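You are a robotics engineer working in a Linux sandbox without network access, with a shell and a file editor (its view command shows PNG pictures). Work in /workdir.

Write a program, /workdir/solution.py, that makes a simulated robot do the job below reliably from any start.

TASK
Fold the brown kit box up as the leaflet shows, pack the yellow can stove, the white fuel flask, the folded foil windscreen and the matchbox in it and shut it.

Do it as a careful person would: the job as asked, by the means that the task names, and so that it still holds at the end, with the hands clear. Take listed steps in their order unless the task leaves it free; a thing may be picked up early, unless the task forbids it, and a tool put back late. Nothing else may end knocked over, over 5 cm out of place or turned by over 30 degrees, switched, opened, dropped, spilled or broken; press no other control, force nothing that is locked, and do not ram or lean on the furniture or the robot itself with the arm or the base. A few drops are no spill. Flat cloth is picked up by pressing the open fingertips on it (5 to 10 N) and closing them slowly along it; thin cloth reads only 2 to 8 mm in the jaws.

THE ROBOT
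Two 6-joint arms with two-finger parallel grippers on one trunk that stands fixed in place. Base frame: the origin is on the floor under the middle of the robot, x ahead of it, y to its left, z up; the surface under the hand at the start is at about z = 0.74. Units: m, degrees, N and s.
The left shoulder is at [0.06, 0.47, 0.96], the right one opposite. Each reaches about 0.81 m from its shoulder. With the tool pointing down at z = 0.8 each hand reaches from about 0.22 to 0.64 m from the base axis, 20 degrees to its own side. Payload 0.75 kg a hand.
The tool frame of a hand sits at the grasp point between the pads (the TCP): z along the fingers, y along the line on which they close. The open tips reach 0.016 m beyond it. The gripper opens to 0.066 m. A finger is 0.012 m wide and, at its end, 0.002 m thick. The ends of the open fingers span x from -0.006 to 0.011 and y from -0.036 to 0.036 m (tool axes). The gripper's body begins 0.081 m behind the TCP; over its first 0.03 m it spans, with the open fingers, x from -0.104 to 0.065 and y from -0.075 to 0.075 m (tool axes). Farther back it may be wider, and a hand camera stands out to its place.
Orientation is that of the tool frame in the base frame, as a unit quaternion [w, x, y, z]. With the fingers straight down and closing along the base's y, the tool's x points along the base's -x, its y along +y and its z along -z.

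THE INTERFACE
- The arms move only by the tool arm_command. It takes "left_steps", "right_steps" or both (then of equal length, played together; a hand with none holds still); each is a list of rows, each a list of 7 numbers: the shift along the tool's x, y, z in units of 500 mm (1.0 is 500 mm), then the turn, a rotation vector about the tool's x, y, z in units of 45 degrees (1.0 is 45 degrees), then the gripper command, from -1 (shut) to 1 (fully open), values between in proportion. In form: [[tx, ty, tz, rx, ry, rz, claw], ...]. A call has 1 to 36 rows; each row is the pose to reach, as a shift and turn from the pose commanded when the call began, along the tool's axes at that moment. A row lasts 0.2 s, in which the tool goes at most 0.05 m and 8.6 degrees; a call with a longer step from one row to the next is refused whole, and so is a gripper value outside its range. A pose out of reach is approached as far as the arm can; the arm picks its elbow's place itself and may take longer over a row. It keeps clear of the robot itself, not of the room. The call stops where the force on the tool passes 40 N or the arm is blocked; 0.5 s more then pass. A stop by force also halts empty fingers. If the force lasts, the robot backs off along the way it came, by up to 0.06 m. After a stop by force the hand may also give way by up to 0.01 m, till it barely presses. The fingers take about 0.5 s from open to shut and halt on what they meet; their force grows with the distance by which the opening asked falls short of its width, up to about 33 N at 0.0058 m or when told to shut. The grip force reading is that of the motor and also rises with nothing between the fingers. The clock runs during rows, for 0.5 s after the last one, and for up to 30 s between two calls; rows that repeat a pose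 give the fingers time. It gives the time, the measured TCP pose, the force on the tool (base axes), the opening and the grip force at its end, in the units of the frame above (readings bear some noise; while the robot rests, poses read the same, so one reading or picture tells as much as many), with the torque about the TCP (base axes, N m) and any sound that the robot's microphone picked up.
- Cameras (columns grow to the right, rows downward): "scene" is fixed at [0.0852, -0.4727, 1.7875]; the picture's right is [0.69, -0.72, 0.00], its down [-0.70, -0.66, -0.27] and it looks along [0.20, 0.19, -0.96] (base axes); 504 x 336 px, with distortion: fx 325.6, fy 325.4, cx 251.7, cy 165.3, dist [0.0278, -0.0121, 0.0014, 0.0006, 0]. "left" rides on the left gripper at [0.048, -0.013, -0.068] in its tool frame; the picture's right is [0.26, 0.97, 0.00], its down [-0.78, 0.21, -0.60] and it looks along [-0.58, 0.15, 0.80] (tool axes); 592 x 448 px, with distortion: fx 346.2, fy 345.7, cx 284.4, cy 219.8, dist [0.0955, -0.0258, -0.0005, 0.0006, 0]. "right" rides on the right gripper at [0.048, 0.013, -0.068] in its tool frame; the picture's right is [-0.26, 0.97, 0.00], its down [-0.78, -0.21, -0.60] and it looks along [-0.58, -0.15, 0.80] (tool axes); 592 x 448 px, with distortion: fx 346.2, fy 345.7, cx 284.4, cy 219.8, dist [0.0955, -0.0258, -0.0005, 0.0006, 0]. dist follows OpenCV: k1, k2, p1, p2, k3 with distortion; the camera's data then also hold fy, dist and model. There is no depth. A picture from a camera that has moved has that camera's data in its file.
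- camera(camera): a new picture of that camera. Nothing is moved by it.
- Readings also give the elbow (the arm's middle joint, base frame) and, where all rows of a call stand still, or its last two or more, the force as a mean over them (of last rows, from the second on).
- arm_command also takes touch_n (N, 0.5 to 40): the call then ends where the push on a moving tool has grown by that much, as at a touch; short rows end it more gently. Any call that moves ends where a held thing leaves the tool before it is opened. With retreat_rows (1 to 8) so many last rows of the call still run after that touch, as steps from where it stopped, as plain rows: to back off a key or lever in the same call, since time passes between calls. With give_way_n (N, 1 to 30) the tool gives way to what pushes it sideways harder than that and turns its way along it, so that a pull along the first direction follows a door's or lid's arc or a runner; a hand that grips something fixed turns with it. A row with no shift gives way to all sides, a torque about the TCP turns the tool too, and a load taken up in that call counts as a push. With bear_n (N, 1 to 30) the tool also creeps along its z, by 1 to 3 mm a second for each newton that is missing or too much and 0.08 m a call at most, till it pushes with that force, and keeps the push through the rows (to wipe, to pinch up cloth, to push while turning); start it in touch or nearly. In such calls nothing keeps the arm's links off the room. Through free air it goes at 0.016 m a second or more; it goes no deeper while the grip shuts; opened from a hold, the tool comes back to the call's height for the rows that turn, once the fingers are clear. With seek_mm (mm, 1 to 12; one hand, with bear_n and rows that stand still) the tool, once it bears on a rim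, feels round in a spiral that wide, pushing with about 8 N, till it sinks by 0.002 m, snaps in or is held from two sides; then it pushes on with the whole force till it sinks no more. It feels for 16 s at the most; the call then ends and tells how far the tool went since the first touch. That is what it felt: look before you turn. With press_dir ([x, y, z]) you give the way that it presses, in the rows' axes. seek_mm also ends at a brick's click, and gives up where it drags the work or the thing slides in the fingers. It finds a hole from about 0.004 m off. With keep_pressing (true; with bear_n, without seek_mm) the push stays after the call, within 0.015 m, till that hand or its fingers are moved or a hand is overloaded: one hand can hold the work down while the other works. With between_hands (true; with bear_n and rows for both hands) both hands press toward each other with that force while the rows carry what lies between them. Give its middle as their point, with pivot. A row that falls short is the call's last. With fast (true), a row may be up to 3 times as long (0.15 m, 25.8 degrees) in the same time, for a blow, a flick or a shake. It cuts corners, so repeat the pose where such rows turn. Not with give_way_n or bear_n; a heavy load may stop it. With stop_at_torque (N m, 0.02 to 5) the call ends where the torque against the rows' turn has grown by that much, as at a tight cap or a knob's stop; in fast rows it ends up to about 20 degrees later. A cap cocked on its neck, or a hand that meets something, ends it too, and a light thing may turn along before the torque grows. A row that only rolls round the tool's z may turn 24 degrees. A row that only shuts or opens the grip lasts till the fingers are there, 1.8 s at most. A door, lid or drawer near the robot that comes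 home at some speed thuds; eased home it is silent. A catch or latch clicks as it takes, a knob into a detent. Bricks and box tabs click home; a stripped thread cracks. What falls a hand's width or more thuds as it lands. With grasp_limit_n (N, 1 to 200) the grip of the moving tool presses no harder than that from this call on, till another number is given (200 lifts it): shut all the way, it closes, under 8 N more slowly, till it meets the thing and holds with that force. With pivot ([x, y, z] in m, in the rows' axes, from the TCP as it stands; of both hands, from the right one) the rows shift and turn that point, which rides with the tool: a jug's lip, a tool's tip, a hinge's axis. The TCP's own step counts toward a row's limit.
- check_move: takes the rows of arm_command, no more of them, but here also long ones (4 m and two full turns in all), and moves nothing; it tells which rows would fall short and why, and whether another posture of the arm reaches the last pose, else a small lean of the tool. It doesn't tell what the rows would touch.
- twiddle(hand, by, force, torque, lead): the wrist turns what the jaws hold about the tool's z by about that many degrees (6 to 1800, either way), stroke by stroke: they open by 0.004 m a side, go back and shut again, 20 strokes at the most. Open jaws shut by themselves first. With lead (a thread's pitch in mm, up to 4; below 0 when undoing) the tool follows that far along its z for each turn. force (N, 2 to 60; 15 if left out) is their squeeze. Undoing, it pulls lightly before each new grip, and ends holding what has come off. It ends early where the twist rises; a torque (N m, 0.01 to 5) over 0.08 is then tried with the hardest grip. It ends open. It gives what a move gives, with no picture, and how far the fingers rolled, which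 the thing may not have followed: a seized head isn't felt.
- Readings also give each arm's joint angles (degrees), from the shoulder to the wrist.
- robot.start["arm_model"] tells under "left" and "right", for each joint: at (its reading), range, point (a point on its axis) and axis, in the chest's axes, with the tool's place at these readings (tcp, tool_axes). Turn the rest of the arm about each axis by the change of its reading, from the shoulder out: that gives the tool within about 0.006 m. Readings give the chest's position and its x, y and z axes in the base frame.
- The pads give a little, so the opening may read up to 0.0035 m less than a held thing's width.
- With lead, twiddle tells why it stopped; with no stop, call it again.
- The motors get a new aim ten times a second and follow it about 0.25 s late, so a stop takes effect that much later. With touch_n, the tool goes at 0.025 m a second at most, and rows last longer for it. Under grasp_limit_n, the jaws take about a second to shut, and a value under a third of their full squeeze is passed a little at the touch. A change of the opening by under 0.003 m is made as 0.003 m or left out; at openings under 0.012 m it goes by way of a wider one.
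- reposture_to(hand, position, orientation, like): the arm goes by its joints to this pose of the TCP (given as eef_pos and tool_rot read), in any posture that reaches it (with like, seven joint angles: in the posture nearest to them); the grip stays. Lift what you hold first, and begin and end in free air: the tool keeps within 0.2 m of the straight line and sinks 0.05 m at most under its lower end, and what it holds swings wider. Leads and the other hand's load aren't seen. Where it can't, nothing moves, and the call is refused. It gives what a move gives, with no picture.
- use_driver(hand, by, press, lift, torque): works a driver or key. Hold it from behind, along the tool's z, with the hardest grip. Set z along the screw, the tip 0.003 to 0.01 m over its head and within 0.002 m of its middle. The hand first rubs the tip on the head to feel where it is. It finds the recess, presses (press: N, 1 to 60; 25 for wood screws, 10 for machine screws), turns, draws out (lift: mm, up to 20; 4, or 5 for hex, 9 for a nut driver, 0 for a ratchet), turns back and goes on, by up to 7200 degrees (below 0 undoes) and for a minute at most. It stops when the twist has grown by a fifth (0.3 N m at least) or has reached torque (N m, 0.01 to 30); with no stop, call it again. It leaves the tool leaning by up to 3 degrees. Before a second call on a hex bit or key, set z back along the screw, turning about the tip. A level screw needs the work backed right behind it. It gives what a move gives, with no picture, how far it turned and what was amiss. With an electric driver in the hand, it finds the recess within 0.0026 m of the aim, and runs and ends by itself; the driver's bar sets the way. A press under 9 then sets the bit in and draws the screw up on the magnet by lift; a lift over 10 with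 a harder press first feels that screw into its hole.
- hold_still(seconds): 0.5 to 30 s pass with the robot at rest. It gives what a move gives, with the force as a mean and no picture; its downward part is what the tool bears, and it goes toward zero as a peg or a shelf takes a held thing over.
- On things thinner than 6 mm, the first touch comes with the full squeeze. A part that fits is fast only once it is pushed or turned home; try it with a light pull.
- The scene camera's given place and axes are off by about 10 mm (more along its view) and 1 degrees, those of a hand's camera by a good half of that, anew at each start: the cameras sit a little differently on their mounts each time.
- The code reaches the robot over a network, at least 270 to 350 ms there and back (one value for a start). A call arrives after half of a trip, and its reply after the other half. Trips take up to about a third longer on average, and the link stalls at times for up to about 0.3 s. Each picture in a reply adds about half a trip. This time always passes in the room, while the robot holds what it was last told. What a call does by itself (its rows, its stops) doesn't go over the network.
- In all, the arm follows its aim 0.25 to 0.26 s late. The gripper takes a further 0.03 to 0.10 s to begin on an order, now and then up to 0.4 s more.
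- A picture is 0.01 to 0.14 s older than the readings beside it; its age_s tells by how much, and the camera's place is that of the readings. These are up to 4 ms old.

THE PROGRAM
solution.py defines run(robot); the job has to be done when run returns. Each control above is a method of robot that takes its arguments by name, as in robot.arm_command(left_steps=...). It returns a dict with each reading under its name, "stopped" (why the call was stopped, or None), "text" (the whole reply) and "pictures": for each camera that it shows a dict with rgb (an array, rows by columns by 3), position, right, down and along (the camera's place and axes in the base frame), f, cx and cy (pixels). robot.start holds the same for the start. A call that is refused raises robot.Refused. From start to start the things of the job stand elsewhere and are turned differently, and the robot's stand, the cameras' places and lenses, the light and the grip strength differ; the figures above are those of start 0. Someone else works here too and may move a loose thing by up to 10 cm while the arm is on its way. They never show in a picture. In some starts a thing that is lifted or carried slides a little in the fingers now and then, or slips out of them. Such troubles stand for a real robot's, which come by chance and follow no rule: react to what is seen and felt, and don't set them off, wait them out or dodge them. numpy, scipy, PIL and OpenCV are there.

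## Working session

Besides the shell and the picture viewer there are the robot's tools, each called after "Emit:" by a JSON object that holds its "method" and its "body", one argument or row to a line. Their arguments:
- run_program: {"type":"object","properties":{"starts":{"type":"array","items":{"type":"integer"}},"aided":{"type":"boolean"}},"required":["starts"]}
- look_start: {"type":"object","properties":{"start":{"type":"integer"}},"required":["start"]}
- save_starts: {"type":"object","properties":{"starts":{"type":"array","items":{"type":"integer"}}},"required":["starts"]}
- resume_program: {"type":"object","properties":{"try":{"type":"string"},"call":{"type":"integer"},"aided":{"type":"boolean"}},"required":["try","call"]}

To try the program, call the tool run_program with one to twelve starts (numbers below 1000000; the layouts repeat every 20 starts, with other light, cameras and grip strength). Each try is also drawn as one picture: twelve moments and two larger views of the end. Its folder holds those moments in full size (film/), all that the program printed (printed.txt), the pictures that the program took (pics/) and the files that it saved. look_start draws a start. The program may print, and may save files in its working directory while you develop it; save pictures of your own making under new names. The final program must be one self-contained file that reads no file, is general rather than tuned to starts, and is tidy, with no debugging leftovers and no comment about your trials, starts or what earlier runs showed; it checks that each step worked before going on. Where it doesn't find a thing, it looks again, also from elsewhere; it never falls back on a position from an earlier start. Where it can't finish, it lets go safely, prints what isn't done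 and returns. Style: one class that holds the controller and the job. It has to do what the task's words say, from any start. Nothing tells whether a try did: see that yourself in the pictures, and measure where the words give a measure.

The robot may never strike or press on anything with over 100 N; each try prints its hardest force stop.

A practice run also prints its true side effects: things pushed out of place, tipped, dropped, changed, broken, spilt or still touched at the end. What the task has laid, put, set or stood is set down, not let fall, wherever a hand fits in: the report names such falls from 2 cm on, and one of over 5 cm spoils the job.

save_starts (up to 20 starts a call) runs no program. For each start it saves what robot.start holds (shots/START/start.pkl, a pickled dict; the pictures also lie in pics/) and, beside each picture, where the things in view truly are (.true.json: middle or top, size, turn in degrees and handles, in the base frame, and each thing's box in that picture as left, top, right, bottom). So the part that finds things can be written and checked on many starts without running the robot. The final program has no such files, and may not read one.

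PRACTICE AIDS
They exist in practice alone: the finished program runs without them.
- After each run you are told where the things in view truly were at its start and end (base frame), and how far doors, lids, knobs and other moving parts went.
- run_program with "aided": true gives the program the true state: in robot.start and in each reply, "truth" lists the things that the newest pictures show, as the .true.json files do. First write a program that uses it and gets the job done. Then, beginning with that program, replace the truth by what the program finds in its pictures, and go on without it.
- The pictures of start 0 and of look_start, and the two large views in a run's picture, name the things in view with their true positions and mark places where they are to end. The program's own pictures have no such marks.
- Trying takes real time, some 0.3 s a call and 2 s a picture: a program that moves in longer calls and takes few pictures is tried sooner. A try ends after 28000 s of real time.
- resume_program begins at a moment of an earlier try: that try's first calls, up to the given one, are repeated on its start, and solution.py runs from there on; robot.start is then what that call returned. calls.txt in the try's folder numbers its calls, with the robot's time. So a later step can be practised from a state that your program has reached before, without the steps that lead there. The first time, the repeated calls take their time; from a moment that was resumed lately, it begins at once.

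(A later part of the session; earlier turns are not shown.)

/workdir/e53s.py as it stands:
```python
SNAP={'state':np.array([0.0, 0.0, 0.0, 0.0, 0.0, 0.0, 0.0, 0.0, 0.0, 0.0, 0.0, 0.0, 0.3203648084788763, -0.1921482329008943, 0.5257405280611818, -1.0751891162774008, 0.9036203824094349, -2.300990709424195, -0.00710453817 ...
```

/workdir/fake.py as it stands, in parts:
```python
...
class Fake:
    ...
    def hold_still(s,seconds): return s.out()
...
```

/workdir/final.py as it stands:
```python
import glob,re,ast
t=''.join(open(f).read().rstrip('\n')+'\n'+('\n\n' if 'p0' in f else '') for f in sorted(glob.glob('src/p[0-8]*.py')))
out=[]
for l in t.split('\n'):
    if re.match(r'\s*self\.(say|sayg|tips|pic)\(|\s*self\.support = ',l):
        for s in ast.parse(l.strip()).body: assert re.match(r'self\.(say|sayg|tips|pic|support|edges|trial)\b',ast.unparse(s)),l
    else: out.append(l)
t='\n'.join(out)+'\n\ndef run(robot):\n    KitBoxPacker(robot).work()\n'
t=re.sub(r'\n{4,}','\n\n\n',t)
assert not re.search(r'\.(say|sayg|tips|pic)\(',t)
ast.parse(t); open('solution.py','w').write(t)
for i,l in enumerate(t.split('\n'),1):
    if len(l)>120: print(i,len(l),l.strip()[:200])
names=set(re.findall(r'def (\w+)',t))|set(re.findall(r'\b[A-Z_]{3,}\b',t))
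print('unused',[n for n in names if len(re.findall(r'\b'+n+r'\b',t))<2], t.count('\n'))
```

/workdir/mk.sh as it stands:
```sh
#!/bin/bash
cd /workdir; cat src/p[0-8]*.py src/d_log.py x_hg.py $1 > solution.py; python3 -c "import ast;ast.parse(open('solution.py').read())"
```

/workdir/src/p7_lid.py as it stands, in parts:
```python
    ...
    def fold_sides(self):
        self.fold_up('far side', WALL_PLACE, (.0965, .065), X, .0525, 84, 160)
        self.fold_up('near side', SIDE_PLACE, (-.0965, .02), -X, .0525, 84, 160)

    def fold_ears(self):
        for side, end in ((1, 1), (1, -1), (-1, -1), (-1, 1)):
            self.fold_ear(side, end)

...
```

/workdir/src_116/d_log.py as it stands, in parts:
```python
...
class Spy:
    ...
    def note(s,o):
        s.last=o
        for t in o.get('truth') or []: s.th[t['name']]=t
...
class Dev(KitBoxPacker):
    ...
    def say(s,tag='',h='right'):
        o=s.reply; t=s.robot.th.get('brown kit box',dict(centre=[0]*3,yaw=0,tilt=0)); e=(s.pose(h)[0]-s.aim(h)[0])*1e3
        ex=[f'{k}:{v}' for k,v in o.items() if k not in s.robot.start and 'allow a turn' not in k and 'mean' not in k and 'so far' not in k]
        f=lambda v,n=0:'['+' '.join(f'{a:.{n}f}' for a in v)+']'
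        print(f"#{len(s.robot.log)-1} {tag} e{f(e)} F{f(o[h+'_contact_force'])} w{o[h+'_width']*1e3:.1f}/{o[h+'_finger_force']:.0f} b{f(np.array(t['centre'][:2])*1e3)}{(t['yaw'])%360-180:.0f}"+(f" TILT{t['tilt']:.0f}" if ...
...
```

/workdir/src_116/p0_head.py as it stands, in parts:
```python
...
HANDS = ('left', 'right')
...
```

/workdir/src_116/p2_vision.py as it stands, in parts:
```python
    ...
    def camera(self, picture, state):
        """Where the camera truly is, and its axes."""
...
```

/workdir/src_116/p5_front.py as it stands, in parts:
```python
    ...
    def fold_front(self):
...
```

```bash
cd /workdir; cp solution.py final_v5.py; cut -c1-200 e50c.py e50j.py; echo ----; cut -c1-100 e53s.py; python3 - <<'E'
import numpy as np
g={'np':np}; exec(open('/workdir/e53s.py').read().split('\n')[0],g)
S=g['SNAP']; print({k:(v if k in('folded','locked','opening','adrift','fingers_seen','board') else '') for k,v in S.items()}); print(np.round(S['state'][30:],2))
E
sed -n '/def fold_up/,/def fold_ear/p' src/p4_fold.py; grep -n -E '^V?#(2[3-9][0-9])' runs/112_start210/out.txt | cut -c1-150 | tail -28
```

```text
def depth(s):
    try:
        T={t['name'][14:]:t for t in s.robot.last.get('truth') or [] if t['name'].startswith('brown')}; out=''
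        b=s.robot.th['brown kit box']; R=rot(Z,b['yaw']-180); o=np.r_[b['centre'][:2],.7415]
        if 'lid' in T:
            d=(T['lid']['pivot']-o)@R; out+='B~%.0f '%np.degrees(np.arctan2(d[2],-.0965-d[1]))
        if 'lid flap' in T:
            t=T['lid flap']; a=np.array(t['pivot']); m=np.array(t['centre']); a=a+R[:,0]*((m-a)@R[:,0]); e=(a+.046*unit(m-a)-o)@R; p,r=s.pose('right'); n=np.sign(r[1,1])
            out+='C%.0f,%.0f tip%.0f,%.0f'%((a-p)@r[:,1]*n*1e3,(TIP-(a-p)@r[:,2])*1e3,e[1]*1e3,e[2]*1e3)
        return out
    except Exception as e: return repr(e)[:30]
Dev.depth=depth
def job(c):
    for k,v in SNAP.items(): setattr(c,k,v)
    c.started=True; c.hold_box(); c.raise_back()
    say=c.say
    def s(tag='',*a):
        say(tag,*a)
        if tag=='in': c.robot.camera(camera='scene'); c.robot.camera(camera='right'); raise Trouble('end')
    c.say=s; c.shut_lid()
_run=run
def run(robot):
    robot.start.update(robot.hold_still(seconds=.5))
    robot.start['pictures']={h:robot.camera(camera=h)['pictures'][h] for h in HANDS}
    _run(robot)
----
SNAP={'state':np.array([0.0, 0.0, 0.0, 0.0, 0.0, 0.0, 0.0, 0.0, 0.0, 0.0, 0.0, 0.0, 0.32036480847887
{'state': '', 'spread': '', 'card_tone': '', 'fingers_seen': {'right'}, 'folded': {'far side'}}
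[  0.48  -0.4  -11.08   0.    85.03  70.     0.     0.     0.     0.
   0.     0.     0.     0.     0.     0.     0.     0.  ]
    def fold_up(self, name, place, crease, outward, length, rest, goal, lead=0):
        """Fold the panel of that length up from the crease, stroke by stroke, till it rests at about that angle."""
        view = ((crease[0], crease[1] * .75) if outward[0] else (0, crease[1] + min(outward[1], 0) * .05),
                .3, -90 * outward[0])
        slipped, angle = False, 0
        if name in self.folded:
            return
        for _ in range(16):
            tolerance = .012 if outward[0] < 0 and self.angle(name) < 7 else .03
            self.place_box(place, (.05, tolerance) if PANELS[name][0] == 'lid' else (tolerance, .045), *view)
            most = 180 if angle > rest - 25 else rest - 8    # a stroke from low down cannot finish the fold
            angle = 0 if slipped and self.angle(name) < 24 else np.clip(self.angle(name), 0, most)
            if angle > rest:
                return self.folded.add(name)
            rest -= 1.5 * (angle > rest - 15)
            self.outward = self.axes @ outward
            slipped = not self.stroke(self.at(*crease, 0), length, angle + lead, goal,
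                                      angle < 7 and not lead) and not lead
            self.expect({name: 3 if slipped else min(angle * 1.6 + 14, rest + 2)}, 20)
            self.unsettle(*[NAMES[i] for i in family(name)[1:]], sigma=8 if angle > 50 else 2)
            self.state[PLACE] -= self.outward * .007 * (not slipped)
        raise Trouble(f'the {name} does not stay up')

    def fold_ear(self, side, end):grep: runs/112_start210/out.txt: No such file or directory
```

```bash
cd /workdir; sed -n 264,272p runs/112_start210/calls.txt; cut -c1-50 e53s.py | wc -l; cat > e53j.py <<'E'

def job(c):
    for k,v in SNAP.items(): setattr(c,k,v)
    c.started=True; c.robot.camera(camera='scene'); c.say('BEGIN')
    c.fold_sides(); c.robot.camera(camera='scene'); c.say('SIDES')
_run=run
def run(robot):
    robot.start.update(robot.hold_still(seconds=.5))
    robot.start['pictures']={h:robot.camera(camera=h)['pictures'][h] for h in HANDS}
    _run(robot)
E
cat e53s.py e53j.py > e53.py; ./mk.sh e53.py
```

```text
264 608.4 s arm_command
265 610.1 s arm_command
266 611.2 s reposture_to
267 611.6 s camera
268 617.6 s arm_command
269 617.9 s camera
270 624.0 s arm_command
271 625.6 s arm_command
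272 627.5 s arm_command
1
```

Emit:
{"method": "resume_program", "body": {
  "try": "112_start210",
  "call": 269,
  "aided": true
}}

```text
start 210: the program ran to its end; ended at 684 s after 33 calls; force stops 0; side effects: none; picture: runs/118_start210/film.png
truly, at the start (base frame, m): brown kit box middle [0.434, -0.307, 0.741], turned 177.0 degrees; yellow can stove middle [0.413, -0.01, 0.772], turned 131.0 degrees; brown kit box inside top [0.434, -0.308, 0.743], turned 177.0 degrees; white fuel flask middle [0.454, 0.079, 0.761], turned 131.0 degrees; folded foil windscreen middle [0.518, 0.135, 0.758], turned 131.0 degrees; matchbox middle [0.357, 0.054, 0.757], turned -139.0 degrees; brown kit box right front ear middle [0.319, -0.177, 0.741], turned to -0.0 degrees (shut 90.0, open 0.0); brown kit box front wall middle [0.442, -0.184, 0.741], turned to -0.0 degrees (shut 90.0, open 0.0); kit goods board middle [0.45, 0.076, 0.75], turned 131.0 degrees; brown kit box right side middle [0.311, -0.299, 0.741], turned to 0.0 degrees (shut 90.0, open 0.0); brown kit box wall top middle [0.443, -0.154, 0.741], turned to -0.0 degrees (shut 90.0, open 0.0); brown kit box inner wall middle [0.445, -0.124, 0.741], turned to -0.0 degrees (shut 90.0, open 0.0); brown kit box left front ear middle [0.564, -0.192, 0.741], turned to -0.0 degrees (shut 90.0, open 0.0); brown kit box right back ear middle [0.304, -0.422, 0.741], turned to 0.0 degrees (shut 90.0, open 0.0); brown kit box left side middle [0.557, -0.314, 0.741], turned to 0.0 degrees (shut 90.0, open 0.0); brown kit box back wall middle [0.427, -0.43, 0.741], turned to -0.0 degrees (shut 90.0, open 0.0)
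truly, at the end (base frame, m): brown kit box middle [0.463, -0.388, 0.742], turned 171.0 degrees; yellow can stove middle [0.413, -0.01, 0.772], turned 131.0 degrees; brown kit box inside top [0.463, -0.389, 0.743], turned 171.0 degrees; white fuel flask middle [0.454, 0.079, 0.761], turned 131.0 degrees; folded foil windscreen middle [0.518, 0.135, 0.758], turned 131.0 degrees; matchbox middle [0.357, 0.054, 0.757], turned -139.0 degrees; brown kit box right back ear middle [0.338, -0.491, 0.768], turned to -22.0 degrees (shut 90.0, open 0.0); brown kit box right side middle [0.367, -0.373, 0.768], turned to 89.8 degrees (shut 90.0, open 0.0); brown kit box back wall middle [0.444, -0.51, 0.741], turned to -0.0 degrees (shut 90.0, open 0.0); brown kit box right front ear middle [0.374, -0.253, 0.768], turned to -22.0 degrees (shut 90.0, open 0.0); brown kit box right lid wing middle [0.314, -0.613, 0.742], turned to 0.0 degrees (shut 90.0, open 0.0); brown kit box left side middle [0.56, -0.402, 0.768], turned to 87.1 degrees (shut 90.0, open 0.0); brown kit box left back ear middle [0.546, -0.524, 0.768], turned to -10.2 degrees (shut 90.0, open 0.0); brown kit box lid middle [0.427, -0.626, 0.741], turned to 0.0 degrees (shut 90.0, open 0.0); brown kit box front wall middle [0.481, -0.266, 0.742], turned to 0.0 degrees (shut 90.0, open 0.0); brown kit box wall top middle [0.486, -0.236, 0.742], turned to -0.0 degrees (shut 90.0, open 0.0)
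truly, parts that move: brown kit box right front ear turns from 90 (shut) to 0 (open) degrees: -0 at the start, -43.9 to 0.1 on the way, -22 at the end; brown kit box front wall turns from 90 (shut) to 0 (open) degrees: -0 at the start, -0 to 0.3 on the way, 0 at the end; brown kit box right side turns from 90 (shut) to 0 (open) degrees: 0 at the start, 0 to 152.3 on the way, 89.8 at the end; brown kit box wall top turns from 90 (shut) to 0 (open) degrees: -0 at the start, -0 to -0 on the way, -0 at the end; brown kit box inner wall turns from 90 (shut) to 0 (open) degrees: -0 at the start, -0 to -0 on the way, -0 at the end; brown kit box left front ear turns from 90 (shut) to 0 (open) degrees: -0 at the start, -25.3 to -0 on the way, -7.2 at the end; brown kit box right back ear turns from 90 (shut) to 0 (open) degrees: 0 at the start, -44 to 0 on the way, -22 at the end; brown kit box left side turns from 90 (shut) to 0 (open) degrees: 0 at the start, 0 to 147 on the way, 87.1 at the end
```

```bash
cd /workdir; cut -c1-200 runs/118_start210/out.txt; python3 final.py
```

```text
#1 BEGIN e[0 0 0] F[-7 -3 -1] w66.0/0 b[486 -393]-11 SR=74 SL=87 eLF=-7  
V#4 r .88 p-6,-2,-0 e-5.1,-2.8,0.4 SR:73/74 eLB:0/-10
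#9 shifted e[-2 -0 -7] F[-0 -0 -5] w30.0/0 b[458 -387]-9 eLB=-10  
V#11 r .88 p-6,2,1 e-4.8,-0.3,1.0 eLB:-0/-10
  pressed t-0.2 q-0.4 F23 i56.2,1.5 o115.2,1.3 g0 ;  closed t-0.3 q-0.6 F23 i56.3,1.3 o110.1,1.1 g0 ;#20  to 92 tilt 27 w 62 e[2 -0 -1] F[-9 -1 19] w55.9/0 b[459 -387]-9 SR=98  
#21  to 112 tilt 42 w 52 e[2 -0 -2] F[-11 -1 18] w45.2/0 b[459 -387]-9 SR=118  
#22  to 131 tilt 42 w 34 e[0 0 -2] F[-12 -2 20] w29.4/2 b[459 -387]-9 SR=137 eRF=-4 eRB=-4  
#23  to 145 tilt 42 w 28 e[-2 0 -1] F[-14 -1 18] w25.4/4 b[459 -387]-9 SR=142 eRF=-16 eRB=-16  
#24  to 160 tilt 42 w 20 e[-5 1 2] F[-17 -3 22] w20.3/10 b[459 -387]-9 SR=147 eRF=-23 eRB=-23  
#27  released e[2 -0 -3] F[-0 0 -5] w66.0/0 b[463 -388]-9 SR=90  
V#29 r .82 .82 .82 p-3,-0,1 e-5.9,0.1,0.9 SR:90/90 eLB:0/-10 eRF:2/-22 eRB:0/-22
#30 SIDES e[-2 -2 -2] F[8 2 -1] w66.0/0 b[463 -388]-9   
unused ['MORPH_ELLIPSE', '__init__', 'BORDER_CONSTANT', 'INTER_LINEAR'] 1699
```

```bash
cd /workdir; for r in 106_start194 106_start195 105_start169 105_start171; do grep -h STEP runs/$r/out.txt | cut -c1-32 | tr '\n' ' '; echo; done; for r in 106_start194 105_start169; do a=$(grep 'STEP fold_ears' runs/$r/out.txt | head -1| cut -d' ' -f1 | tr -d '#'); b=$(grep 'STEP fold_lid' runs/$r/out.txt | head -1| cut -d' ' -f1 | tr -d '#'); sed -n "${a},${b}p" runs/$r/calls.txt | awk 'NR==1{t=$2} /camera/{c++} END{print NR,"calls",c,"pics",$2-t,"s"}'; done; head -269 runs/112_start210/calls.txt | grep -c camera
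```

```text
#0 STEP calibrate e[0 0 0] F[-0  #30 STEP fold_sides e[-1 -0 -2]  #302 STEP fold_ears e[2 -0 -1] F #361 STEP fold_front e[0 -3 -4]  #575 STEP fold_lid_edges e[-1 -1 #847 STEP pack e[-1 3 -2] F[-1 1 #1034 STEP close e[0 -1 -3] F[9  
#0 STEP calibrate e[0 0 0] F[-1  #34 STEP fold_sides e[-0 2 -0] F #136 STEP fold_sides e[-1 -2 0]  #151 STEP fold_sides e[-1 -0 -1] 
#0 STEP calibrate e[0 0 0] F[-1  #35 STEP fold_sides e[-0 1 -3] F #227 STEP fold_ears e[-1 -1 -2]  #285 STEP fold_front e[0 -0 -4]  #590 STEP fold_lid_edges e[1 0 - #863 STEP pack e[-0 1 -3] F[0 0  #1045 STEP close e[0 -0 -2] F[10 
#0 STEP calibrate e[0 0 0] F[-0  #29 STEP fold_sides e[-2 -1 -1]  #250 STEP fold_ears e[1 2 -2] F[ #309 STEP fold_front e[-1 -0 -3] #661 STEP fold_lid_edges e[-0 -1 #1006 STEP pack e[3 -0 -3] F[1 0 #1253 STEP close e[0 -1 -3] F[5  
274 calls 27 pics 644 s
364 calls 33 pics 855.9 s
30
```

```bash
cd /workdir; cat > e54j.py <<'E'

import time
class Enough(Exception): pass
def job(c):
    for k,v in SNAP.items(): setattr(c,k,v)
    t0=time.time(); note=c.note
    def capped(reply):
        note(reply)
        if len(c.robot.log)>370 or time.time()-t0>840: raise Enough()
    c.note=capped
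    c.started=True; c.robot.camera(camera='scene'); c.say('BEGIN')
    try:
        c.fold_sides(); c.say('SIDES'); c.fold_ears(); c.say('EARS'); c.fold_front(); c.robot.camera(camera='scene'); c.say('FRONT'); print('front done')
    except Enough: print('cut off by the test limit')
_run=run
def run(robot):
    robot.start.update(robot.hold_still(seconds=.5))
    robot.start['pictures']={h:robot.camera(camera=h)['pictures'][h] for h in HANDS}
    _run(robot)
E
cat e53s.py e54j.py > e54.py; ./mk.sh e54.py
```

```text
(no output)
```

Emit:
{"method": "resume_program", "body": {
  "try": "112_start210",
  "call": 269,
  "aided": true
}}

```text
start 210: the program ran to its end; ended at 1358 s after 311 calls; force stops 2, the hardest at 43 N; side effects: kit box is still touched; kit box roll is still touched; picture: runs/119_start210/film.png
truly, at the start (base frame, m): brown kit box middle [0.434, -0.307, 0.741], turned 177.0 degrees; yellow can stove middle [0.413, -0.01, 0.772], turned 131.0 degrees; brown kit box inside top [0.434, -0.308, 0.743], turned 177.0 degrees; white fuel flask middle [0.454, 0.079, 0.761], turned 131.0 degrees; folded foil windscreen middle [0.518, 0.135, 0.758], turned 131.0 degrees; matchbox middle [0.357, 0.054, 0.757], turned -139.0 degrees; brown kit box right front ear middle [0.319, -0.177, 0.741], turned to -0.0 degrees (shut 90.0, open 0.0); brown kit box front wall middle [0.442, -0.184, 0.741], turned to -0.0 degrees (shut 90.0, open 0.0); kit goods board middle [0.45, 0.076, 0.75], turned 131.0 degrees; brown kit box right side middle [0.311, -0.299, 0.741], turned to 0.0 degrees (shut 90.0, open 0.0); brown kit box wall top middle [0.443, -0.154, 0.741], turned to -0.0 degrees (shut 90.0, open 0.0); brown kit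 box inner wall middle [0.445, -0.124, 0.741], turned to -0.0 degrees (shut 90.0, open 0.0); brown kit box left front ear middle [0.564, -0.192, 0.741], turned to -0.0 degrees (shut 90.0, open 0.0); brown kit box right back ear middle [0.304, -0.422, 0.741], turned to 0.0 degrees (shut 90.0, open 0.0); brown kit box left side middle [0.557, -0.314, 0.741], turned to 0.0 degrees (shut 90.0, open 0.0); brown kit box back wall middle [0.427, -0.43, 0.741], turned to -0.0 degrees (shut 90.0, open 0.0)
truly, at the end (base frame, m): brown kit box middle [0.378, -0.285, 0.741], turned 179.0 degrees; yellow can stove middle [0.413, -0.01, 0.772], turned 131.0 degrees; brown kit box inside top [0.378, -0.287, 0.743], turned 179.0 degrees; white fuel flask middle [0.454, 0.079, 0.761], turned 131.0 degrees; folded foil windscreen middle [0.518, 0.135, 0.758], turned 131.0 degrees; matchbox middle [0.357, 0.054, 0.757], turned -139.0 degrees; brown kit box front wall middle [0.379, -0.189, 0.768], turned to 89.8 degrees (shut 90.0, open 0.0); brown kit box wall top middle [0.379, -0.189, 0.798], turned to 2.4 degrees (shut 90.0, open 0.0); brown kit box inner wall middle [0.379, -0.215, 0.799], turned to 92.4 degrees (shut 90.0, open 0.0); brown kit box right front ear middle [0.309, -0.191, 0.771], turned to 89.6 degrees (shut 90.0, open 0.0); brown kit box left side middle [0.477, -0.286, 0.768], turned to 86.0 degrees (shut 90.0, open 0.0); brown kit box right side middle [0.279, -0.285, 0.768], turned to 83.4 degrees (shut 90.0, open 0.0); brown kit box left back ear middle [0.447, -0.383, 0.77], turned to 82.4 degrees (shut 90.0, open 0.0); brown kit box back wall middle [0.377, -0.409, 0.741], turned to 0.0 degrees (shut 90.0, open 0.0); kit goods board middle [0.45, 0.076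, 0.75], turned 131.0 degrees; box leaflet middle [0.726, -0.325, 0.873], turned -84.0 degrees
truly, parts that move: brown kit box right front ear turns from 90 (shut) to 0 (open) degrees: -0 at the start, -36.1 to 139.4 on the way, 89.6 at the end; brown kit box front wall turns from 90 (shut) to 0 (open) degrees: -0 at the start, -0.1 to 90.6 on the way, 89.8 at the end; brown kit box right side turns from 90 (shut) to 0 (open) degrees: 0 at the start, 0 to 150.3 on the way, 83.4 at the end; brown kit box wall top turns from 90 (shut) to 0 (open) degrees: -0 at the start, -0 to 11.4 on the way, 2.4 at the end; brown kit box inner wall turns from 90 (shut) to 0 (open) degrees: -0 at the start, -0.1 to 155 on the way, 92.4 at the end; brown kit box left front ear turns from 90 (shut) to 0 (open) degrees: -0 at the start, -7.2 to 142.5 on the way, 89.6 at the end; brown kit box right back ear turns from 90 (shut) to 0 (open) degrees: 0 at the start, -36.5 to 139.2 on the way, 81.9 at the end; brown kit box left side turns from 90 (shut) to 0 (open) degrees: 0 at the start, 0 to 90.4 on the way, 86 at the end
cut off by the test limit
```

```bash
cd /workdir; python3 final.py; python3 fake.py solution.py; cmp solution.py final_v5.py && echo restored; grep -E 'SIDES|EARS|FRONT|TROUBLE' runs/119_start210/out.txt | cut -c1-200; tail -14 runs/119_start210/out.txt | cut -c1-220
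```

```text
unused ['__init__', 'MORPH_ELLIPSE', 'BORDER_CONSTANT', 'INTER_LINEAR'] 1699
Could not pack the goods: test
The box is folded, packed and shut.
980 5309
restored
#29 SIDES e[-2 -1 -2] F[7 1 -1] w66.0/0 b[463 -387]-9   
#104 EARS e[2 2 -4] F[0 -1 -4] w66.0/0 b[421 -382]-3   
#259  released e[-0 0 -4] F[0 -1 -5] w65.8/0 b[433 -402]-5 F=31 eRF=83 eLF=85  
V#261 r .89 p-4,4,1 e-4.1,2.2,0.6 F:33/31
  pressed t-0.5 q-0.9 F23 i81.9,1.0 o147.7,0.4 g0 ;  closed t-0.9 q-0.8 F20 i82.1,1.3 o136.9,0.4 g4 ;#270  to 49 tilt 13 w 55 e[-4 -7 -1] F[1 -1 18] w47.8/2 b[433 -403]-5 F=66 eRF=86 eLF=86  
#271  to 64 tilt 26 w 53 e[-4 -10 -2] F[-4 -4 25] w44.6/0 b[433 -403]-5 F=81 eRF=88 eLF=88  
#272  to 78 tilt 39 w 52 e[-3 -6 -4] F[-8 -3 29] w40.8/0 b[434 -406]-5 F=85  
#275  released e[-0 -0 -4] F[0 -2 -5] w65.8/0 b[435 -409]-5 F=46 eRF=83 eLF=85  
V#277 r .89 p-7,2,1 e-3.3,1.3,0.2 F:47/46
V#279 r .90 p-3,1,0 e-3.7,1.3,0.1 
#284 shifted e[0 -0 -4] F[-1 -1 -5] w30.1/0 b[379 -283]0 F=44 SL=88  
V#286 r .88 p-7,6,0 e-6.4,2.2,0.2 
V#290 l .84 .84 .84 p-6,2,0 e-5.7,0.6,-0.1 
V#292 l .86 .86 .86 p-6,1,-0 e-6.0,1.1,0.0 
  pressed t-0.2 q-0.6 F21 i72.1,1.6 o137.9,1.3 g0 ;#303 stood e[-3 -3 -1] F[3 3 14] w46.3/5 b[379 -285]0 F=91 SL=86 eRF=92 eLF=93  
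#304 eased e[-3 -3 -1] F[5 4 15] w47.4/0 b[379 -285]0 eRF=90 eLF=90  
```

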